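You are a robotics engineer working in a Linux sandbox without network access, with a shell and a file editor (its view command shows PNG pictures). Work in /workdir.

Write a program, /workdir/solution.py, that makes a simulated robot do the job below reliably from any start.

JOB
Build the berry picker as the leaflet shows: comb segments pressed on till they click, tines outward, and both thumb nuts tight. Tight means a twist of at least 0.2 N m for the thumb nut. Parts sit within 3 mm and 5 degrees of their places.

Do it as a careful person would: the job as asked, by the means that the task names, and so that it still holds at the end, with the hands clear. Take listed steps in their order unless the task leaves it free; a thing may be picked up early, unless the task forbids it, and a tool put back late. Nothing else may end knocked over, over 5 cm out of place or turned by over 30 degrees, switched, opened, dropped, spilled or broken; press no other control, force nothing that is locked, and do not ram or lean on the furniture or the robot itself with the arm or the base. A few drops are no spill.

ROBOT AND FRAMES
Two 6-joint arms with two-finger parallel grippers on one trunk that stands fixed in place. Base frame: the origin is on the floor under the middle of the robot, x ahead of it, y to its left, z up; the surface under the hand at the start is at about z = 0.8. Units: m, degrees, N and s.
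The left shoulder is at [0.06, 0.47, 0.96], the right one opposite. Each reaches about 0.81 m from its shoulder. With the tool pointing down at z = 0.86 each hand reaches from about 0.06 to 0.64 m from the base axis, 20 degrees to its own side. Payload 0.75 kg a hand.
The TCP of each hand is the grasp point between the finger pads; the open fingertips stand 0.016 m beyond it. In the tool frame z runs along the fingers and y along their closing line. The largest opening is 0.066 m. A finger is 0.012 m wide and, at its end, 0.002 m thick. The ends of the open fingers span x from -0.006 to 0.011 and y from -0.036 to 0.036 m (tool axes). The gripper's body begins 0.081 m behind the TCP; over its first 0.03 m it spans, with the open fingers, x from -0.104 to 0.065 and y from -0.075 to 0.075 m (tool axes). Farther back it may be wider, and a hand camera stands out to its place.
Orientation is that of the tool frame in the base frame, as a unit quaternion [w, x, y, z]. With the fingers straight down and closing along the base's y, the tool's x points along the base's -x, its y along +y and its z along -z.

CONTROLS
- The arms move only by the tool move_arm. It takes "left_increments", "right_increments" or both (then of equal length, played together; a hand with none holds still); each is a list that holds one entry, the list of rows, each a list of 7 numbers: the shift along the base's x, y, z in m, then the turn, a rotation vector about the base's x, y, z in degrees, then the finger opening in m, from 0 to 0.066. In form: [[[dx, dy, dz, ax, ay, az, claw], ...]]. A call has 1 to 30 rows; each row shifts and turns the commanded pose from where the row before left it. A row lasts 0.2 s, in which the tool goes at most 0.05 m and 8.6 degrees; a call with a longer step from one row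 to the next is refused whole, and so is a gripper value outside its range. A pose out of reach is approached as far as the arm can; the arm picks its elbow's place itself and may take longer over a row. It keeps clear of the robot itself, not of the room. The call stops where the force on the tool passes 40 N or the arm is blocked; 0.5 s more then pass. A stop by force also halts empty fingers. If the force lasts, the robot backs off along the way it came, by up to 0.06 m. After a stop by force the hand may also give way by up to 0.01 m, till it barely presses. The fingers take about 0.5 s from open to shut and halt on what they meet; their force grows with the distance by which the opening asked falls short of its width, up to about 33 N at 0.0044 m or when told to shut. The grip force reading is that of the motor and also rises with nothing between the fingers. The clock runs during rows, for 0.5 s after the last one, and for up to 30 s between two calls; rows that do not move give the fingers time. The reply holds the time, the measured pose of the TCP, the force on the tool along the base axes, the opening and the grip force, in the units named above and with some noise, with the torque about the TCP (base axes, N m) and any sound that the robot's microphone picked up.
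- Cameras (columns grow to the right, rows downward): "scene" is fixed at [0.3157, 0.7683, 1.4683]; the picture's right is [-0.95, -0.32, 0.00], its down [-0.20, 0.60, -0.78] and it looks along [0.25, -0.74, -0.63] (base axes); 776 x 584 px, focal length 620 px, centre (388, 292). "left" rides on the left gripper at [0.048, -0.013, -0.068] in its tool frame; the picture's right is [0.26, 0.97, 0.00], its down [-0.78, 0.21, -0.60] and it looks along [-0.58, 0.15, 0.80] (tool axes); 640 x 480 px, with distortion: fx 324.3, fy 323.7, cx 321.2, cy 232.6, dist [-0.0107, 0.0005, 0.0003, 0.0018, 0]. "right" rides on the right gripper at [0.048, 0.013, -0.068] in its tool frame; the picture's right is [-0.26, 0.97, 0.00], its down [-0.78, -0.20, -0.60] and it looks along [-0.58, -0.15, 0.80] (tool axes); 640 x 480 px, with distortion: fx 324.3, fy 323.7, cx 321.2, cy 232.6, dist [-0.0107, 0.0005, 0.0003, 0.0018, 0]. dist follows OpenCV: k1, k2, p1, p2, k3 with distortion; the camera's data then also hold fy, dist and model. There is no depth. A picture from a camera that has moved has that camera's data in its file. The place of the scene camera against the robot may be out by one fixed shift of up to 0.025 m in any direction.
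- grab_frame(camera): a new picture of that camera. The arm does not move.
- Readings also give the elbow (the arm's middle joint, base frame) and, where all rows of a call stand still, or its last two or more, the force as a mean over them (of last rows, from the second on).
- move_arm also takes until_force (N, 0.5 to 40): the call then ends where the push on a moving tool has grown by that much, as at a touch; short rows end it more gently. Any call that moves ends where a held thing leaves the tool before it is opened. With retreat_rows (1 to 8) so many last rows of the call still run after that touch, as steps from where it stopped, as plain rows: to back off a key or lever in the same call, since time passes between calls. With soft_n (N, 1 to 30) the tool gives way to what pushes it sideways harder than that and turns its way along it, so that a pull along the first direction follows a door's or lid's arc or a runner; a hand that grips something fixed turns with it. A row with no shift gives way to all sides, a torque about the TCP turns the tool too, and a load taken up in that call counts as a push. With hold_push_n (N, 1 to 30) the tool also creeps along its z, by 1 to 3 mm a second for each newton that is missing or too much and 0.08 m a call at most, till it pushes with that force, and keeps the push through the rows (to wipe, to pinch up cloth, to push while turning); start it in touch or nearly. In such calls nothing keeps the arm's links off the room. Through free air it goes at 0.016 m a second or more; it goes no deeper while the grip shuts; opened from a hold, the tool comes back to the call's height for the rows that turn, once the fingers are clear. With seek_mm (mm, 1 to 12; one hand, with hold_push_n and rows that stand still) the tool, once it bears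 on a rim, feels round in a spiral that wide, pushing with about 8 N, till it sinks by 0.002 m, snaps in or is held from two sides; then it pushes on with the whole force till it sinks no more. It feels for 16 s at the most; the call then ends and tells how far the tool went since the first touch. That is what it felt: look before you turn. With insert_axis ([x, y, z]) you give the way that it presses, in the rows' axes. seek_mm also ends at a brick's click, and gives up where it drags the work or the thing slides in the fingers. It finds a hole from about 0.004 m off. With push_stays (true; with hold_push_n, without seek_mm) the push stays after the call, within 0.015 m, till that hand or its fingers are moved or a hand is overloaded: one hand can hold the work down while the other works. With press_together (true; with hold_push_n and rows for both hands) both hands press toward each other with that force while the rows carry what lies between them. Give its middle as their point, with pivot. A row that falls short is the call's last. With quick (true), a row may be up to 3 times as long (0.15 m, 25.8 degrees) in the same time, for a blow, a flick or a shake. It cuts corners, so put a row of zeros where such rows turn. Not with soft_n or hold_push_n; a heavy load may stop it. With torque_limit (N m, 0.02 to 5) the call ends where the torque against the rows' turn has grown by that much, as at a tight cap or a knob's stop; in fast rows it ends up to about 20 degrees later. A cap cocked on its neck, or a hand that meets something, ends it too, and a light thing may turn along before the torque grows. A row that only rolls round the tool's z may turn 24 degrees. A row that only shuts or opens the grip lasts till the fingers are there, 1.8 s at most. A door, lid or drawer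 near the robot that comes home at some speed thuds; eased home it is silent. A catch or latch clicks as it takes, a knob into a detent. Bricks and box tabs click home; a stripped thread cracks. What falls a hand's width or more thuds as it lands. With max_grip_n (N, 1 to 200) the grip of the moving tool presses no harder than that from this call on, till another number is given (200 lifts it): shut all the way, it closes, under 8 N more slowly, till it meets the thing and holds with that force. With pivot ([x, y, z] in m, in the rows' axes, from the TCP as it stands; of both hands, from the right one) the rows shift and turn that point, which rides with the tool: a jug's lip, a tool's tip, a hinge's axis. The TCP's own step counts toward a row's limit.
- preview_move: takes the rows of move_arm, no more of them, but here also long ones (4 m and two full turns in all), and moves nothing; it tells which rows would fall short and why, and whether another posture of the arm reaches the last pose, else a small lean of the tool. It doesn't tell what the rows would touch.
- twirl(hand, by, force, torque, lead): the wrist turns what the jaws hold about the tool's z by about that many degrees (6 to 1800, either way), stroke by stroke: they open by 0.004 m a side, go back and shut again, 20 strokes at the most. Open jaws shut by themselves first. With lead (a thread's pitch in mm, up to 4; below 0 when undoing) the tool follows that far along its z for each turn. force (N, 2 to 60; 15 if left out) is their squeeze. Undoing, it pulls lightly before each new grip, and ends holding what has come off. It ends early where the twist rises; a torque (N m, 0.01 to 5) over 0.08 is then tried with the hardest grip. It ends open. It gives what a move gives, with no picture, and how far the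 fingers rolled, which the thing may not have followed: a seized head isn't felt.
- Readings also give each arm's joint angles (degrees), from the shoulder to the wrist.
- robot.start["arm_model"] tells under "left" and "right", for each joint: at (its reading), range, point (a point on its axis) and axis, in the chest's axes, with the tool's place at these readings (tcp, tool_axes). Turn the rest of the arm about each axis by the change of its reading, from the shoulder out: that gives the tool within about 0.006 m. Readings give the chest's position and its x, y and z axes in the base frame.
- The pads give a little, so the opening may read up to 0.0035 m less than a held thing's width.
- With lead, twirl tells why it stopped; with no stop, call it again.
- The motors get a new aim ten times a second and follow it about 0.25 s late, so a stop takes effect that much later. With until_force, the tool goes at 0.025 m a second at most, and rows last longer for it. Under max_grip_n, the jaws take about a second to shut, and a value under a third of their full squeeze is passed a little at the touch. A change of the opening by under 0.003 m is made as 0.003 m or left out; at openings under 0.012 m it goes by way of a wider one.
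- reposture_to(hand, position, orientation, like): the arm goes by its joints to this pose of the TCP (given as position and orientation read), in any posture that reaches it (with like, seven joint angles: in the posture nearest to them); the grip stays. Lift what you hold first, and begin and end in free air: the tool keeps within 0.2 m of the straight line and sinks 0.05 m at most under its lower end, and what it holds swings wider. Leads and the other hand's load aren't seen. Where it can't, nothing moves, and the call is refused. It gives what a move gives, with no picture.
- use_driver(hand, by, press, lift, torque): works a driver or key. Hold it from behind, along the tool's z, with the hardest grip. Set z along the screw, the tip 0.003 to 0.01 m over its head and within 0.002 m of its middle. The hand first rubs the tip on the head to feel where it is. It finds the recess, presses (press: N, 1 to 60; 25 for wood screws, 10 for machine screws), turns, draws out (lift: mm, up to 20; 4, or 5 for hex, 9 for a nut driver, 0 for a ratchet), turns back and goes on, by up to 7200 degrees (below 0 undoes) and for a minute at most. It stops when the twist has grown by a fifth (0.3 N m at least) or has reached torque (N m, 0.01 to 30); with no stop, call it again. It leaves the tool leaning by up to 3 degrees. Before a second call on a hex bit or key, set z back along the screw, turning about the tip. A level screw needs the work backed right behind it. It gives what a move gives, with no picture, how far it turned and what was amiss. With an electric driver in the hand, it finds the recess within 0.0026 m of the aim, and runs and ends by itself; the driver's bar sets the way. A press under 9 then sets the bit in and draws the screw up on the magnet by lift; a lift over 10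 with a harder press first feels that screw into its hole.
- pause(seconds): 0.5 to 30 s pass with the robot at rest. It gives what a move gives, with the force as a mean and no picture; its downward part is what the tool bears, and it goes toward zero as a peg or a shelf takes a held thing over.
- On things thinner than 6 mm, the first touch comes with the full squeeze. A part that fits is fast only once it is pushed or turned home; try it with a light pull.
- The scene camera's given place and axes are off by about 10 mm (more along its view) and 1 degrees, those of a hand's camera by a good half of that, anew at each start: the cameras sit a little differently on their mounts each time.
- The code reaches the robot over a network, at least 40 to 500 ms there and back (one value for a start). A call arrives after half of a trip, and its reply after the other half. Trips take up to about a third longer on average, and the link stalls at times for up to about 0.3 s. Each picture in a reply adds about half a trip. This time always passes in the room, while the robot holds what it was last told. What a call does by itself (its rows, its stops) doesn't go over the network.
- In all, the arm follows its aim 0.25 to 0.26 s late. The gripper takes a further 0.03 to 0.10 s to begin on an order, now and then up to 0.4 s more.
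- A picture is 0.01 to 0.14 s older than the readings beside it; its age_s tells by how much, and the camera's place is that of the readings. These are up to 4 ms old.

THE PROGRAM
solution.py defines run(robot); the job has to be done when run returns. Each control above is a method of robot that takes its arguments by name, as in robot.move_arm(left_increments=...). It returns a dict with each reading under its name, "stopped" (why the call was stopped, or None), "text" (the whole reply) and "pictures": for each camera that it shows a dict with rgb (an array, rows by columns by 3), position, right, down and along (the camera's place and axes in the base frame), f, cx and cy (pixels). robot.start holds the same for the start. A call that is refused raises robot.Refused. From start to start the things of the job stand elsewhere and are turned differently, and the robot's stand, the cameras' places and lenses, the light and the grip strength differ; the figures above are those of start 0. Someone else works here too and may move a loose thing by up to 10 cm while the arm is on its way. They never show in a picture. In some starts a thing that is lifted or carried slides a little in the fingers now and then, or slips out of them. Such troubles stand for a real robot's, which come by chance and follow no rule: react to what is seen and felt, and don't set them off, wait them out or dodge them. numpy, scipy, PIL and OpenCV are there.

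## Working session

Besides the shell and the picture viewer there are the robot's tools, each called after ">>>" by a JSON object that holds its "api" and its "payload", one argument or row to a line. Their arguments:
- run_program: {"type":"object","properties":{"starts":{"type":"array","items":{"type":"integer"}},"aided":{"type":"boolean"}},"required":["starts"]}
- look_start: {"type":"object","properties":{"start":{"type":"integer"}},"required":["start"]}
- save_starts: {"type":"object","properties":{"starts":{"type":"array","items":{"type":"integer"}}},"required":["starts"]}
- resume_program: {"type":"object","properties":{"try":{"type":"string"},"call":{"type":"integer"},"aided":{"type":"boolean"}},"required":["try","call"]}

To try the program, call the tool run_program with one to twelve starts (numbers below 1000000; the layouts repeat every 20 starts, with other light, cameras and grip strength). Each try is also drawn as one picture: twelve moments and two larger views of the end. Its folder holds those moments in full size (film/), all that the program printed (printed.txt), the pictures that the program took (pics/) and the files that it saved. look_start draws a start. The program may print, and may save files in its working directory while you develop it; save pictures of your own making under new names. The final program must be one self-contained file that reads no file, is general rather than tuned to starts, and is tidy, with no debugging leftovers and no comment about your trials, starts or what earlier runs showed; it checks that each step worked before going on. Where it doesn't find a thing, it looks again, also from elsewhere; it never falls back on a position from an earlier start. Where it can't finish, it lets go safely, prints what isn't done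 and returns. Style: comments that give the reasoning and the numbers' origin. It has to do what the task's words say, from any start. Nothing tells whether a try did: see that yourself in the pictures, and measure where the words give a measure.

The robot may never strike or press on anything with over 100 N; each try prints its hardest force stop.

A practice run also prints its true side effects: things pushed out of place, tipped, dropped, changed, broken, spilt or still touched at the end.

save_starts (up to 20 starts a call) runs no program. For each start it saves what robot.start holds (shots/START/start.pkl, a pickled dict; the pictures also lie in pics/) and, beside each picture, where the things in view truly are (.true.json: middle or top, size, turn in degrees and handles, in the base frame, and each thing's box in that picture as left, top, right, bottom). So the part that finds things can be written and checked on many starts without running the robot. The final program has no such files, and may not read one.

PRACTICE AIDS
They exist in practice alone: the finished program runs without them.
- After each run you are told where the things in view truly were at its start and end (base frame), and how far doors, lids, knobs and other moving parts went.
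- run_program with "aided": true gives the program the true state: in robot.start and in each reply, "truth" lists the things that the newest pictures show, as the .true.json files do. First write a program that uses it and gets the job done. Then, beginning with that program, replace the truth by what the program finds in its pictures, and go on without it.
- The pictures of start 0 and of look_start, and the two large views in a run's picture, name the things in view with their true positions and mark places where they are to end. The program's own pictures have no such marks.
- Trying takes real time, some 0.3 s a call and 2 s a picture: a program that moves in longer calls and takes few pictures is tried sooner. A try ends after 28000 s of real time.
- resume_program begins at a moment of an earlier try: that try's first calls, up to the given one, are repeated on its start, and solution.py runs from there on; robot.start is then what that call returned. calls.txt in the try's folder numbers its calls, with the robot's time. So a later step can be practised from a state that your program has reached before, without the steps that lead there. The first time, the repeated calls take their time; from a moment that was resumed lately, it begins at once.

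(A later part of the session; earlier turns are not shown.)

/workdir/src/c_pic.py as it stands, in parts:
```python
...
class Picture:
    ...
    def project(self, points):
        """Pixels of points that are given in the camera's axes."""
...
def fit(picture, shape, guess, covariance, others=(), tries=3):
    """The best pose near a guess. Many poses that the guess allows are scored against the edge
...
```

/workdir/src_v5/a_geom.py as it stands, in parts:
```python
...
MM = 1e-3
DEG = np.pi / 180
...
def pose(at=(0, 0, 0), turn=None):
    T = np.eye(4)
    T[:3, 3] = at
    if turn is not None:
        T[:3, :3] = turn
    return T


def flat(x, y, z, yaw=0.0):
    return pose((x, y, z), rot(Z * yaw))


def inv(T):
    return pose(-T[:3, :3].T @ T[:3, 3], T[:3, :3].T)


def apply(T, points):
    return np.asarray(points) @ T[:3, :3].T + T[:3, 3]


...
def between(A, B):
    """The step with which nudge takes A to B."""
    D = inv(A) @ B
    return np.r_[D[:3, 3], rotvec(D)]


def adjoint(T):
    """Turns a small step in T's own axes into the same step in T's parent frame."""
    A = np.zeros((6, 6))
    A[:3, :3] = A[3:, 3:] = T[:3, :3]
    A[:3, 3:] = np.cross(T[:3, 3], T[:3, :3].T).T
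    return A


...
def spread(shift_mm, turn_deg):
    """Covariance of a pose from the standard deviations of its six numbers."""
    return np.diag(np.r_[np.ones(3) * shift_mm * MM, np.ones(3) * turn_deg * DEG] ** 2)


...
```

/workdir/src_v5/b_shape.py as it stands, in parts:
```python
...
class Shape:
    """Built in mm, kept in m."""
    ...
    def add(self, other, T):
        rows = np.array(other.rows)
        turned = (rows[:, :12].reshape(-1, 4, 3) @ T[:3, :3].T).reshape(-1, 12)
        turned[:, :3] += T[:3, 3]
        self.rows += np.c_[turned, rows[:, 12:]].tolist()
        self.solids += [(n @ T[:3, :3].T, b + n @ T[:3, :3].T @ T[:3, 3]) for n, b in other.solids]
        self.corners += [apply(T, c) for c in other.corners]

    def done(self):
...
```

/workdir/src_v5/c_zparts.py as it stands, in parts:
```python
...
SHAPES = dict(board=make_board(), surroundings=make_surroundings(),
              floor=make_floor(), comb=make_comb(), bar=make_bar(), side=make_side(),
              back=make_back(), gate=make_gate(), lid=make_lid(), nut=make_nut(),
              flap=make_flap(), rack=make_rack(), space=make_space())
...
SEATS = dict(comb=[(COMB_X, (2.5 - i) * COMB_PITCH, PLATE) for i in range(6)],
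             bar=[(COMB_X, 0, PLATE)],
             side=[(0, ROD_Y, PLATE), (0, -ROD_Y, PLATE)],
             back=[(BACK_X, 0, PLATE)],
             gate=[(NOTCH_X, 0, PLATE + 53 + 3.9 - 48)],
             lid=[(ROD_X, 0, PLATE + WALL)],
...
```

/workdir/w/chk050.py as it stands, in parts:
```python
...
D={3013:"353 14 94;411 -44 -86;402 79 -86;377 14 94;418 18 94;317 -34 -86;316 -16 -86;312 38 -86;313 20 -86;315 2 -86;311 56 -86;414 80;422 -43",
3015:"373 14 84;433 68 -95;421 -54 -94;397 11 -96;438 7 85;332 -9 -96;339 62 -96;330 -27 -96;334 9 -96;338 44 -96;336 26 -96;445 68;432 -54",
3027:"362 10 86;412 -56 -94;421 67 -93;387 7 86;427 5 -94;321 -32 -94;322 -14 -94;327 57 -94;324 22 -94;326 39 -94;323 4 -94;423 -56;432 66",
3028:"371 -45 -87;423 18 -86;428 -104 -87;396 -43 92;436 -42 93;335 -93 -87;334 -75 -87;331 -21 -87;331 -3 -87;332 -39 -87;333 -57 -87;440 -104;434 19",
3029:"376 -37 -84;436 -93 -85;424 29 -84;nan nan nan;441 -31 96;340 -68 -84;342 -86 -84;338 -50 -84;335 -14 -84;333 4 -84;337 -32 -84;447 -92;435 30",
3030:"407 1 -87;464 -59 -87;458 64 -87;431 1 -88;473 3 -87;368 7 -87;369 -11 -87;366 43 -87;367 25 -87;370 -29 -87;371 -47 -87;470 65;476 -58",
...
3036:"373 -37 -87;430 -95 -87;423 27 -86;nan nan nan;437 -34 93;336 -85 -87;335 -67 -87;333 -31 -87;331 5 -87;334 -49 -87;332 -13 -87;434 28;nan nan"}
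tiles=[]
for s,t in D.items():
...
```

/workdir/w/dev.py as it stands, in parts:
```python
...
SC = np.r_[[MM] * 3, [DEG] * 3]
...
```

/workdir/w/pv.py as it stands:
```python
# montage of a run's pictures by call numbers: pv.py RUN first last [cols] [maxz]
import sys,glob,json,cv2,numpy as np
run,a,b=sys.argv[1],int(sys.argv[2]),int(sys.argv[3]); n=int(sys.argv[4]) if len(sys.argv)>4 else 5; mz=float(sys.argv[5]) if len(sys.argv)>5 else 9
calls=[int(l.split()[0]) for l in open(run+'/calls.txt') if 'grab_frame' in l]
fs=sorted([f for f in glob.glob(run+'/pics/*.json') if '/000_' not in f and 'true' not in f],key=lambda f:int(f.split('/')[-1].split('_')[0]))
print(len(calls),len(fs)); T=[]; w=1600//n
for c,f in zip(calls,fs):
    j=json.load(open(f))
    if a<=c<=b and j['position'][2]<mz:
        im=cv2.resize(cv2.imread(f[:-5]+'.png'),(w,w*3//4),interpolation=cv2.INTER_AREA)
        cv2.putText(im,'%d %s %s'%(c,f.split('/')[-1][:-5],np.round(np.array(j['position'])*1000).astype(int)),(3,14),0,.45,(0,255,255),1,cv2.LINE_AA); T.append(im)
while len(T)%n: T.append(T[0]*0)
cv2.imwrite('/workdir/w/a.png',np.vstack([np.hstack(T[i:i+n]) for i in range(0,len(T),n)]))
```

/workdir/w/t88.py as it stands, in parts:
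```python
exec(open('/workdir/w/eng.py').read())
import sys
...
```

View /workdir/w/a.png

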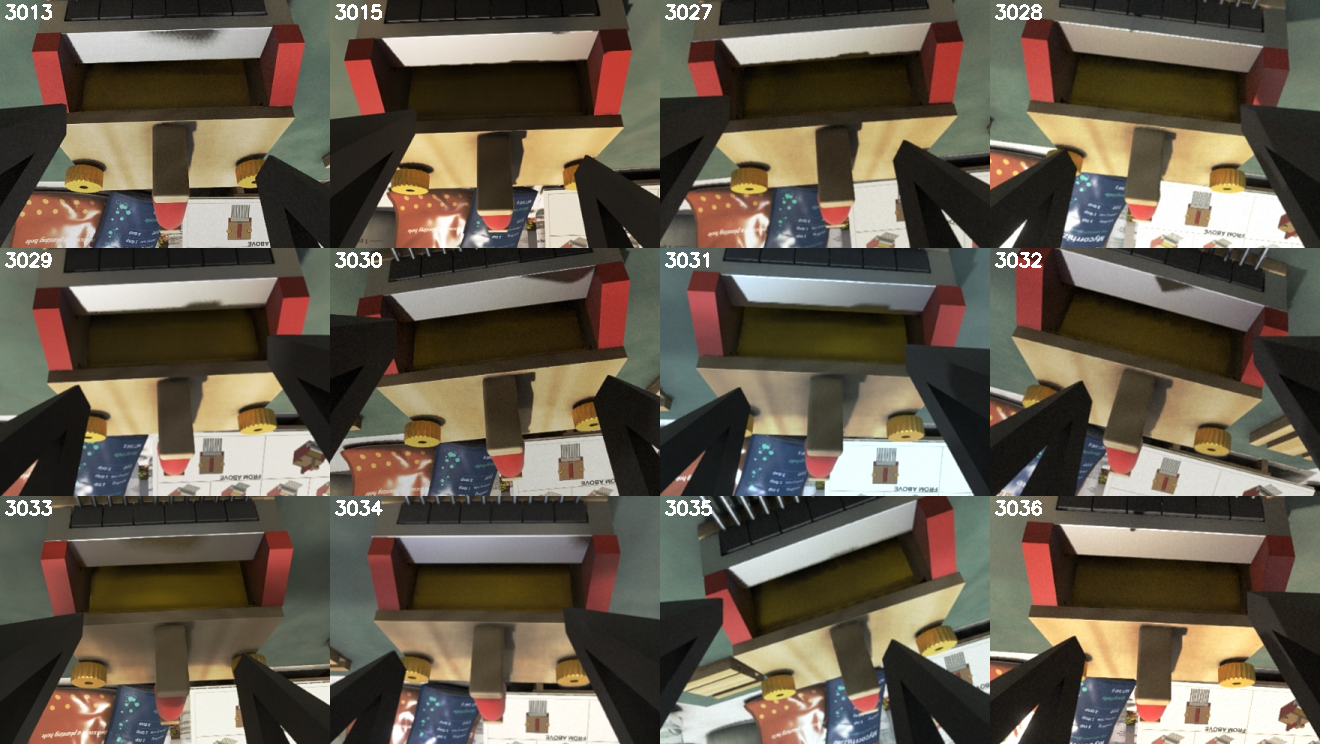

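```bash
cd /workdir; for s in 3035 3029 3032 3036 3015; do mkdir -p keep/050_start$s; cp -r runs/050_start$s/{calls.txt,printed.txt,pics} keep/050_start$s/; done; tail -45 runs/050_start3035/calls.txt; python w/pv.py runs/050_start3035 905 945 3; grep -n "def make_gate" -A22 src/c_zparts.py; grep -n "flap" src/*.py
```

```text
901 1525.6 s move_arm
902 1526.4 s reposture_to
903 1527.4 s move_arm
904 1528.2 s move_arm
905 1529.1 s move_arm
906 1529.9 s move_arm
907 1530.8 s move_arm
908 1531.6 s move_arm
909 1535.0 s move_arm
910 1535.9 s reposture_to
911 1536.0 s grab_frame
912 1538.2 s move_arm
913 1539.5 s move_arm
914 1540.7 s move_arm
915 1541.9 s move_arm
916 1544.1 s move_arm
917 1545.0 s reposture_to
918 1545.1 s grab_frame
919 1546.1 s move_arm
920 1546.9 s move_arm
921 1547.8 s move_arm
922 1548.6 s move_arm
923 1549.8 s move_arm
924 1551.1 s move_arm
925 1553.5 s move_arm
926 1553.7 s grab_frame
927 1559.0 s move_arm
928 1563.1 s move_arm
929 1563.2 s grab_frame
930 1565.4 s move_arm
931 1565.5 s grab_frame
932 1572.1 s move_arm
933 1572.3 s grab_frame
934 1574.8 s move_arm
935 1576.2 s move_arm
936 1577.1 s reposture_to
937 1578.0 s reposture_to
938 1580.1 s move_arm
939 1581.5 s move_arm
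940 1584.4 s move_arm
941 1590.1 s move_arm
942 1590.2 s grab_frame
943 1593.8 s move_arm
944 1598.1 s move_arm
945 1599.3 s move_arm
205 205
72:def make_gate():
73-    s = Shape()
74-    s.box((-2, 2), (-52, 52), (0, 48), YELLOW)
75-    s.bar((48, 0), 1, -67, 67, 3.9, YELLOW)
76-    for side in (-1, 1):
77-        s.ring(np.r_[0, side * 67, 48], Y * side, 3.9, YELLOW)
78-    return s.done()
79-
80-
81-def make_flap():
82-    """All that stands out of the gate in the shade under the handle plate: its two upright edges."""
83-    s = Shape()
84-    for side in (-1, 1):
85-        s.edge((-2, side * 52, 11), (-2, side * 52, 38), -X, Y * side, YELLOW, pitch=1)
86-    s.solid([(-2, -52), (2, -52), (2, 52), (-2, 52)], 2, 0, 48)
87-    return s.done()
88-
89-
90-def make_lid():
91-    """The handle plate."""
92-    s = Shape()
93-    s.box((-53.5, 53.5), (-68, 68), (0, PLATE), WOOD)
94-    for side in (-1, 1):
src/c_zparts.py:81:def make_flap():
src/c_zparts.py:150:              flap=make_flap(), rack=make_rack(), space=make_space())
src/h_act.py:419:            found = fit(picture, SHAPES['flap'], guess, spread((1.2, 2, 0.1), (0.2, 1, 0.3)))
```

View /workdir/w/a.png

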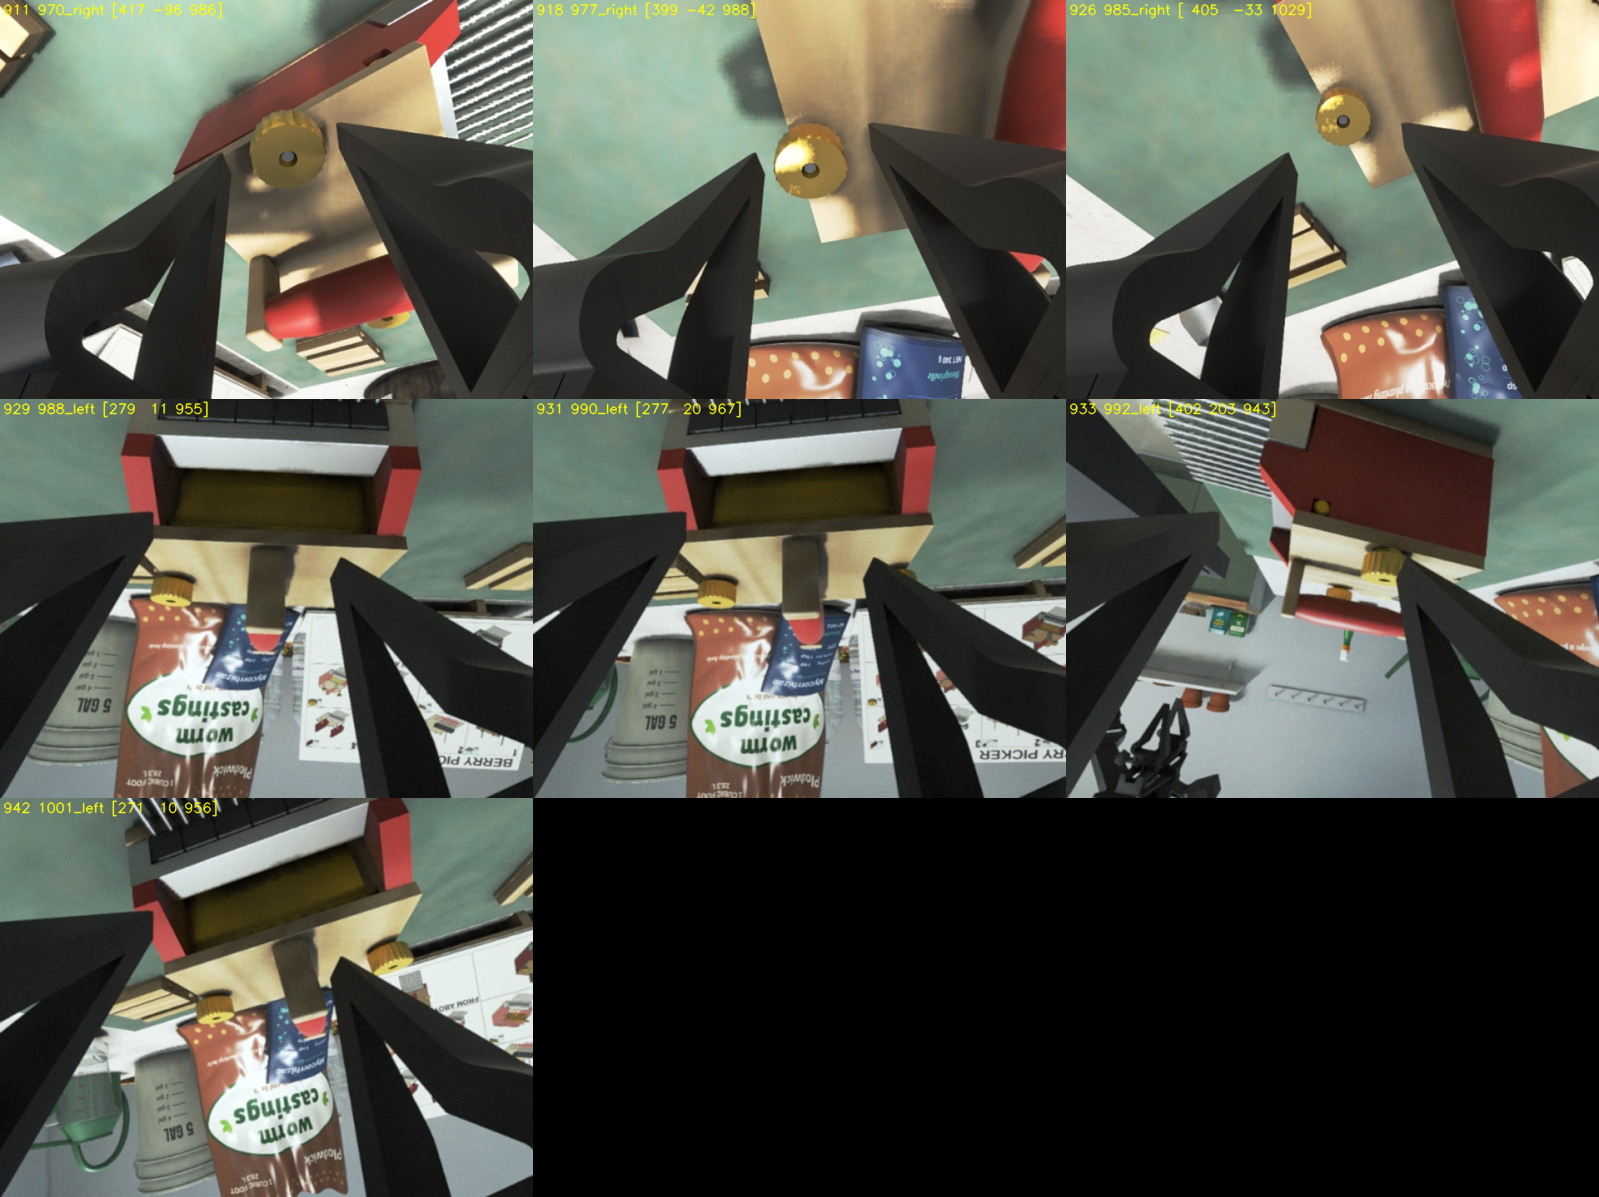

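```bash
cd /workdir; cat w/st2.py; sed -n 60,140p w/dev.py | cut -c1-260
```

```text
from replay import *
def bench(n,cls=Re):
    st=pickle.load(open(f'/workdir/w/st_{n}.pkl','rb')); r=Fake.__new__(Fake); r.start=pickle.load(open(f'/workdir/shots/{n%20}/start.pkl','rb'))
    b=cls(r)
    for a,d in zip(b.arms,st['arms']): a.__dict__.update(d)
    b.parts=[Part(k,T) for k,T in st['parts']]; b.floor,b.board=b.parts[:2]
    def pic(c):
        fn=st['files'][c]; p=Picture(load(fn)); a=p.arm=b.arms['right' in fn]; p.q,p.gap=a.solve(p.told@inv(a.mount)),OPEN; p.camera=a.tool_at(p.q)@a.lens(); a.mask_fingers(p); return p
    return b,pic
    b.floor = b.parts[0]; b.board = [p for p in b.parts if p.kind == 'board'][0]; b.__dict__.update(st['extra']); BENCH[0] = b
    return b
def true_layout(b, i):
    import json
    T = {}
    for c in ['scene', 'left', 'right']:
        for t in json.load(open(f'/workdir/shots/{i}/pics/000_{c}.true.json'))['things']: T[(t['name'], tuple(t['centre']))] = t
    F = truths(T.values(), 'picker floor')[0]; b.F = F
    b.parts += [Part(KIND[t['name']], inv(F) @ true_pose(t)) for t in T.values() if t['name'] in KIND and t['name'] != 'picker floor']
    b.board = Part('board', flat(.02, 0, 0))
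    b.parts += [b.board, Part('surroundings', flat(.02, 0, 0))] + [Part('rack', p.T @ SLOTS[p.kind]) for p in b.parts if p.kind in SLOTS]
    return F
def report(b):
    tr = getattr(b.robot, 'truth_now', [])
    F = truths(tr, 'picker floor')
    if F: print('TRUTH floor', between(b.F, F[0])[[0, 1, 5]] / SC[[0, 1, 5]], [(KIND[t['name']], *(between(F[0], true_pose(t))[[0, 1, 2]] / MM).round(1).tolist(), round(yaw_of(inv(F[0]) @ true_pose(t)) / DEG), t['tilt']) for t in tr if t['name'] in KIND and t[

def quiet(f):
    """the tool's reply shows the tail of the prints, so they go to a file of their own"""
    def run(robot):
        import sys, traceback
        out = sys.stdout; sys.stdout = open('log.txt', 'w', buffering=1)
        try: f(robot)
        except Exception: traceback.print_exc(file=sys.stdout)
        finally:
            sys.stdout = out; print(''.join(open('log.txt').readlines()[-3:])[-500:])
    return run

def auto_restore(cls, robot):
    import glob
    s = os.getcwd().split('start')[-1]
    for f in sorted(glob.glob(f'/workdir/runs/*_start{s}/ck_*.pkl'), reverse=True):
        n = f.split('ck_')[-1][:-4]
        try: L = [l.split() for l in open(os.path.dirname(f) + '/calls.txt')]
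        except OSError: continue
        if any(l[0] == n and abs(float(l[1]) - robot.start['time_s']) < .06 for l in L):
            print('restored', f); return restore(cls, robot, f.split('runs/')[1])
    raise SystemExit('no checkpoint')

def nut_report(b, arm):
    tr = getattr(b.robot, 'truth_now', [])
    print('      truth', [(t['centre'], t['yaw'], t['tilt']) for t in tr if t['name'] == 'thumb nut' and t['centre'][2] > .85], [(t['centre'][:2], t['yaw']) for t in tr if t['name'] == 'picker floor'])


def on_trouble(b):
    b.robot.grab_frame(camera='scene')
    print('TRUE', [(KIND.get(t['name'], t['name']), *(apply(inv(b.F), t['centre']) / MM).round().tolist(), t.get('yaw'), t.get('tilt')) for t in b.robot.truth_now if t['name'] in KIND or 'block' in t['name']] if hasattr(b, 'F') else '')
    checkpoint(b, 'trouble')
    b.troubles = getattr(b, 'troubles', 0) + 1
    if b.troubles > 7: raise SystemExit('too many troubles')
```

```bash
cd /workdir; cat w/replay.py | cut -c1-240; cat > w/t89.py <<'EOF'
exec(open('/workdir/w/eng.py').read())
import json,sys
src=open('/workdir/w/chk050.py').read(); exec(src[src.index('D={'):src.index('tiles=[]')])
def load(f):
    j=json.load(open(f)); j['rgb']=cv2.imread(f[:-5]+'.png')[...,::-1]; return j
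A=Shape(); A.add(SHAPES['floor'],np.eye(4))
for k in SEATS:
    for s in SEATS[k]: A.add(SHAPES[k],pose(np.array(s)*MM))
A=A.done(); GS=pose(np.array(SEATS['gate'][0])*MM); out={}
for s,t in D.items():
    R=[list(map(float,x.split())) for x in t.split(';')]; yaw=(R[5][2]+90)*DEG
    F=flat(R[4][0]*MM,R[4][1]*MM,.815,yaw)@flat(-11.5*MM,0,0)
    fs=sorted([f for f in glob.glob(f'/workdir/runs/050_start{s}/pics/*.json') if 'true' not in f and 'scene' not in f],key=lambda f:int(f.split('/')[-1].split('_')[0]))[-14:]
    for f in fs:
        p=Picture(load(f)); e=apply(inv(F),p.told[:3,3])
        if np.linalg.norm(e-(-.16,0,.145))>.05: continue
        g=inv(p.told)@F; B=adjoint(inv(g)); C=B@spread(6,3)@B.T+spread(3,.5)
        r=fit(p,A,g,C,tries=6); r=fit(p,A,r.T,C/6); r=fit(p,A,r.T,C/30)
        gg=r.T@GS; q=fit(p,SHAPES['flap'],gg,spread((1.2,2,.1),(.2,1,.3)))
        print(s,f.split('/')[-1],'%.2f'%r.score,'flap %.2f'%q.score,q.count,(between(gg,q.T)/SC).round(1)); out.setdefault(s,[]).append((f,r.T,q.T))
pickle.dump(out,open('/workdir/w/gates050.pkl','wb'))
EOF
timeout 550 python w/t89.py
```

```text
# replays get_ready on the pictures of an unaided run
from eng import *
import eng, sys, json, time
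def load(f):
    d=json.load(open(f)); d['rgb']=cv2.imread(f[:-5]+'.png')[...,::-1].copy(); return d
class Out(BaseException): pass
class Fake:
    def __init__(s,run,most=999):
        n=int(run.split('start')[-1]); s.start=pickle.load(open(f'/workdir/shots/{n%20}/start.pkl','rb'))
        for c in ('left','right'): s.start['pictures'][c]=load(f'{run}/pics/000_{c}.json')
        s.files=sorted([f for f in glob.glob(run+'/pics/*.json') if '/000_' not in f and 'true' not in f and 'scene' not in f],key=lambda f:int(f.split('/')[-1].split('_')[0]))[:most]
    def grab_frame(s,camera):
        if not s.files or camera not in s.files[0].split('/')[-1]: raise Out()
        return dict(pictures={camera:load(s.files.pop(0))})
class Re(Builder):
    def travel(s,arm,q):
        way=plan_way(arm,q,s.besides()); s.last=(arm,way); arm.q=q; arm.gap=arm.grip-.0001
ALL=[]
def ph(s):
    p=plain_photo(s); s.q=p.q; ALL.append(p); return p
Arm.photo=ph
Arm.anchor=lambda s,q:setattr(s,"q",q)
def replay(run,most=999):
    n=int(run.split('start')[-1]); r=Fake(run,most)
    if os.path.exists(f'/workdir/shots/{n}/start.pkl'): r.start=pickle.load(open(f'/workdir/shots/{n}/start.pkl','rb'))
    else: r.start=pickle.load(open(f'/workdir/shots/{n%20}/start.pkl','rb'))
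    b=Re(r); ALL.clear()
    try: b.get_ready()
    except Out: print('out of pictures')
    return b
if __name__=='__main__':
    b=replay(sys.argv[1]); arm,way=b.last
    print([(p.kind,(p.T[:3,3]/MM).round().tolist()) for p in b.parts])
    print(arm.name); [print((arm.tool_at(q)[:3,3]/MM).round(), arm.chain(q)[:3,3],(q/DEG).round()) for q in way]
    pickle.dump([(p.rgb,p.camera) for p in ALL],open('/tmp/all.pkl','wb'))
3013 996_left.json 0.41 flap 0.66 54 [1.2 1.7 0.  0.  0.3 0. ]
3013 1007_left.json 0.41 flap 0.55 54 [ 1.1 -1.1 -0.   0.   0.1 -0. ]
3013 1009_left.json 0.41 flap 0.66 54 [ 1.4 -1.2  0.  -0.   0.3 -0. ]
3015 914_left.json 0.35 flap 0.50 54 [ 0.5 -0.9  0.  -0.   0.5 -0. ]
3015 916_left.json 0.34 flap 0.54 54 [ 1.6 -1.1 -0.  -0.   0.2  0. ]
3015 929_left.json 0.33 flap 0.44 54 [0.5 0.8 0.  0.  0.1 0. ]
3015 931_left.json 0.34 flap 0.48 54 [ 0.9  0.7  0.   0.  -0.   0. ]
3027 837_left.json 0.33 flap 0.54 54 [1.2 0.4 0.  0.  0.1 0. ]
3027 839_left.json 0.34 flap 0.60 54 [ 1.4  0.4 -0.   0.   0.2  0. ]
3027 850_left.json 0.35 flap 0.52 54 [ 0.7 -0.9  0.   0.   0.3 -0. ]
3027 853_left.json 0.33 flap 0.36 54 [ 0.9 -0.9  0.  -0.   0.3 -0. ]
3028 891_right.json 0.22 flap 0.06 54 [ 0.4 -4.1  0.   0.   0.1 -0. ]
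3028 903_right.json 0.38 flap 0.54 54 [1.  1.  0.  0.  0.3 0. ]
3028 905_right.json 0.37 flap 0.61 54 [ 1.1  1.1  0.  -0.   0.2  0. ]
3029 898_right.json 0.06 flap 0.03 54 [-0.   1.5  0.  -0.   0.   0. ]
3029 900_right.json 0.05 flap 0.11 54 [-0.2  1.2 -0.   0.   0.1  0. ]
3029 912_right.json 0.36 flap 0.44 54 [ 0.8  1.1  0.  -0.   0.3  0. ]
3029 914_right.json 0.06 flap 0.00 54 [ 0.1  0.9  0.  -0.  -0.   0. ]
3030 926_left.json 0.43 flap 0.75 54 [ 0.4 -0.8 -0.   0.   0.2 -0. ]
3030 940_left.json 0.42 flap 0.67 54 [ 0.4 -0.3  0.   0.1  0.   0. ]
3031 948_right.json 0.35 flap 0.70 54 [1.2 0.4 0.  0.  0.3 0. ]
3031 962_right.json 0.35 flap 0.76 54 [ 0.9 -0.2  0.   0.   0.1 -0. ]
3032 894_right.json 0.36 flap 0.61 54 [ 0.9 -2.   0.   0.   0.1 -0. ]
3032 906_right.json 0.35 flap 0.69 54 [ 0.7 -0.2  0.  -0.   0.1  0. ]
3033 1013_left.json 0.33 flap 0.83 54 [ 1.7 -1.1  0.   0.  -0.1  0. ]
3033 1027_left.json 0.36 flap 0.90 54 [ 1.   0.8  0.   0.   0.  -0. ]
3034 941_right.json 0.32 flap 0.85 54 [ 0.8  1.3 -0.  -0.   0.4  0. ]
3034 954_right.json 0.34 flap 0.79 54 [ 0.3 -0.1 -0.  -0.   0.3  0. ]
3035 988_left.json 0.29 flap 0.47 54 [ 1.   0.6  0.  -0.   0.5  0. ]
3035 990_left.json 0.29 flap 0.36 54 [ 0.6  0.7  0.  -0.   0.4  0. ]
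3035 1001_left.json 0.31 flap 0.58 54 [ 3.6 -0.6  0.  -0.   1.2 -0. ]
3036 876_right.json 0.31 flap 0.40 54 [ 1.2 -1.8  0.  -0.   0.  -0. ]
3036 878_right.json 0.33 flap 0.41 54 [ 1.4 -1.7 -0.   0.   0.2  0. ]
3036 889_right.json 0.34 flap 0.46 54 [ 1.   0.1  0.  -0.   0.5  0. ]
3036 891_right.json 0.32 flap 0.55 54 [ 1.1  0.2 -0.   0.   0.2 -0. ]
```

```bash
cd /workdir; cat > w/t90.py <<'EOF'
exec(open('/workdir/w/t89.py').read().split('for s,t in D')[0])
out=pickle.load(open('/workdir/w/gates050.pkl','rb')); T=[]
for f,Tf,Tg in [out[3035][0],out[3035][-1]]:
    p=Picture(load(f)); gg=Tf@GS; S=4
    im=cv2.resize(np.clip(cv2.GaussianBlur(p.rgb.astype(np.float32),(0,0),.7)[...,::-1]*4.5,0,255).astype(np.uint8),None,fx=S,fy=S,interpolation=cv2.INTER_CUBIC)
    for dy,c in ((0,(255,255,0)),(-3,(255,0,255))):
        for sd in (-1,1):
            for z in range(8,44,6):
                q=(p.project(apply(gg,np.array((-2+.9,sd*52+dy,z))*MM))+.5)*S-.5; cv2.circle(im,tuple(q.astype(int)),2,c,-1)
    T.append(im[20*S:190*S,170*S:490*S]); print(inv(Tf)[:3,3])
cv2.imwrite('/workdir/w/a.png',np.vstack(T))
EOF
python w/t90.py
```

```text
[-0.16 -0.    0.15]
[-0.17 -0.    0.15]
```

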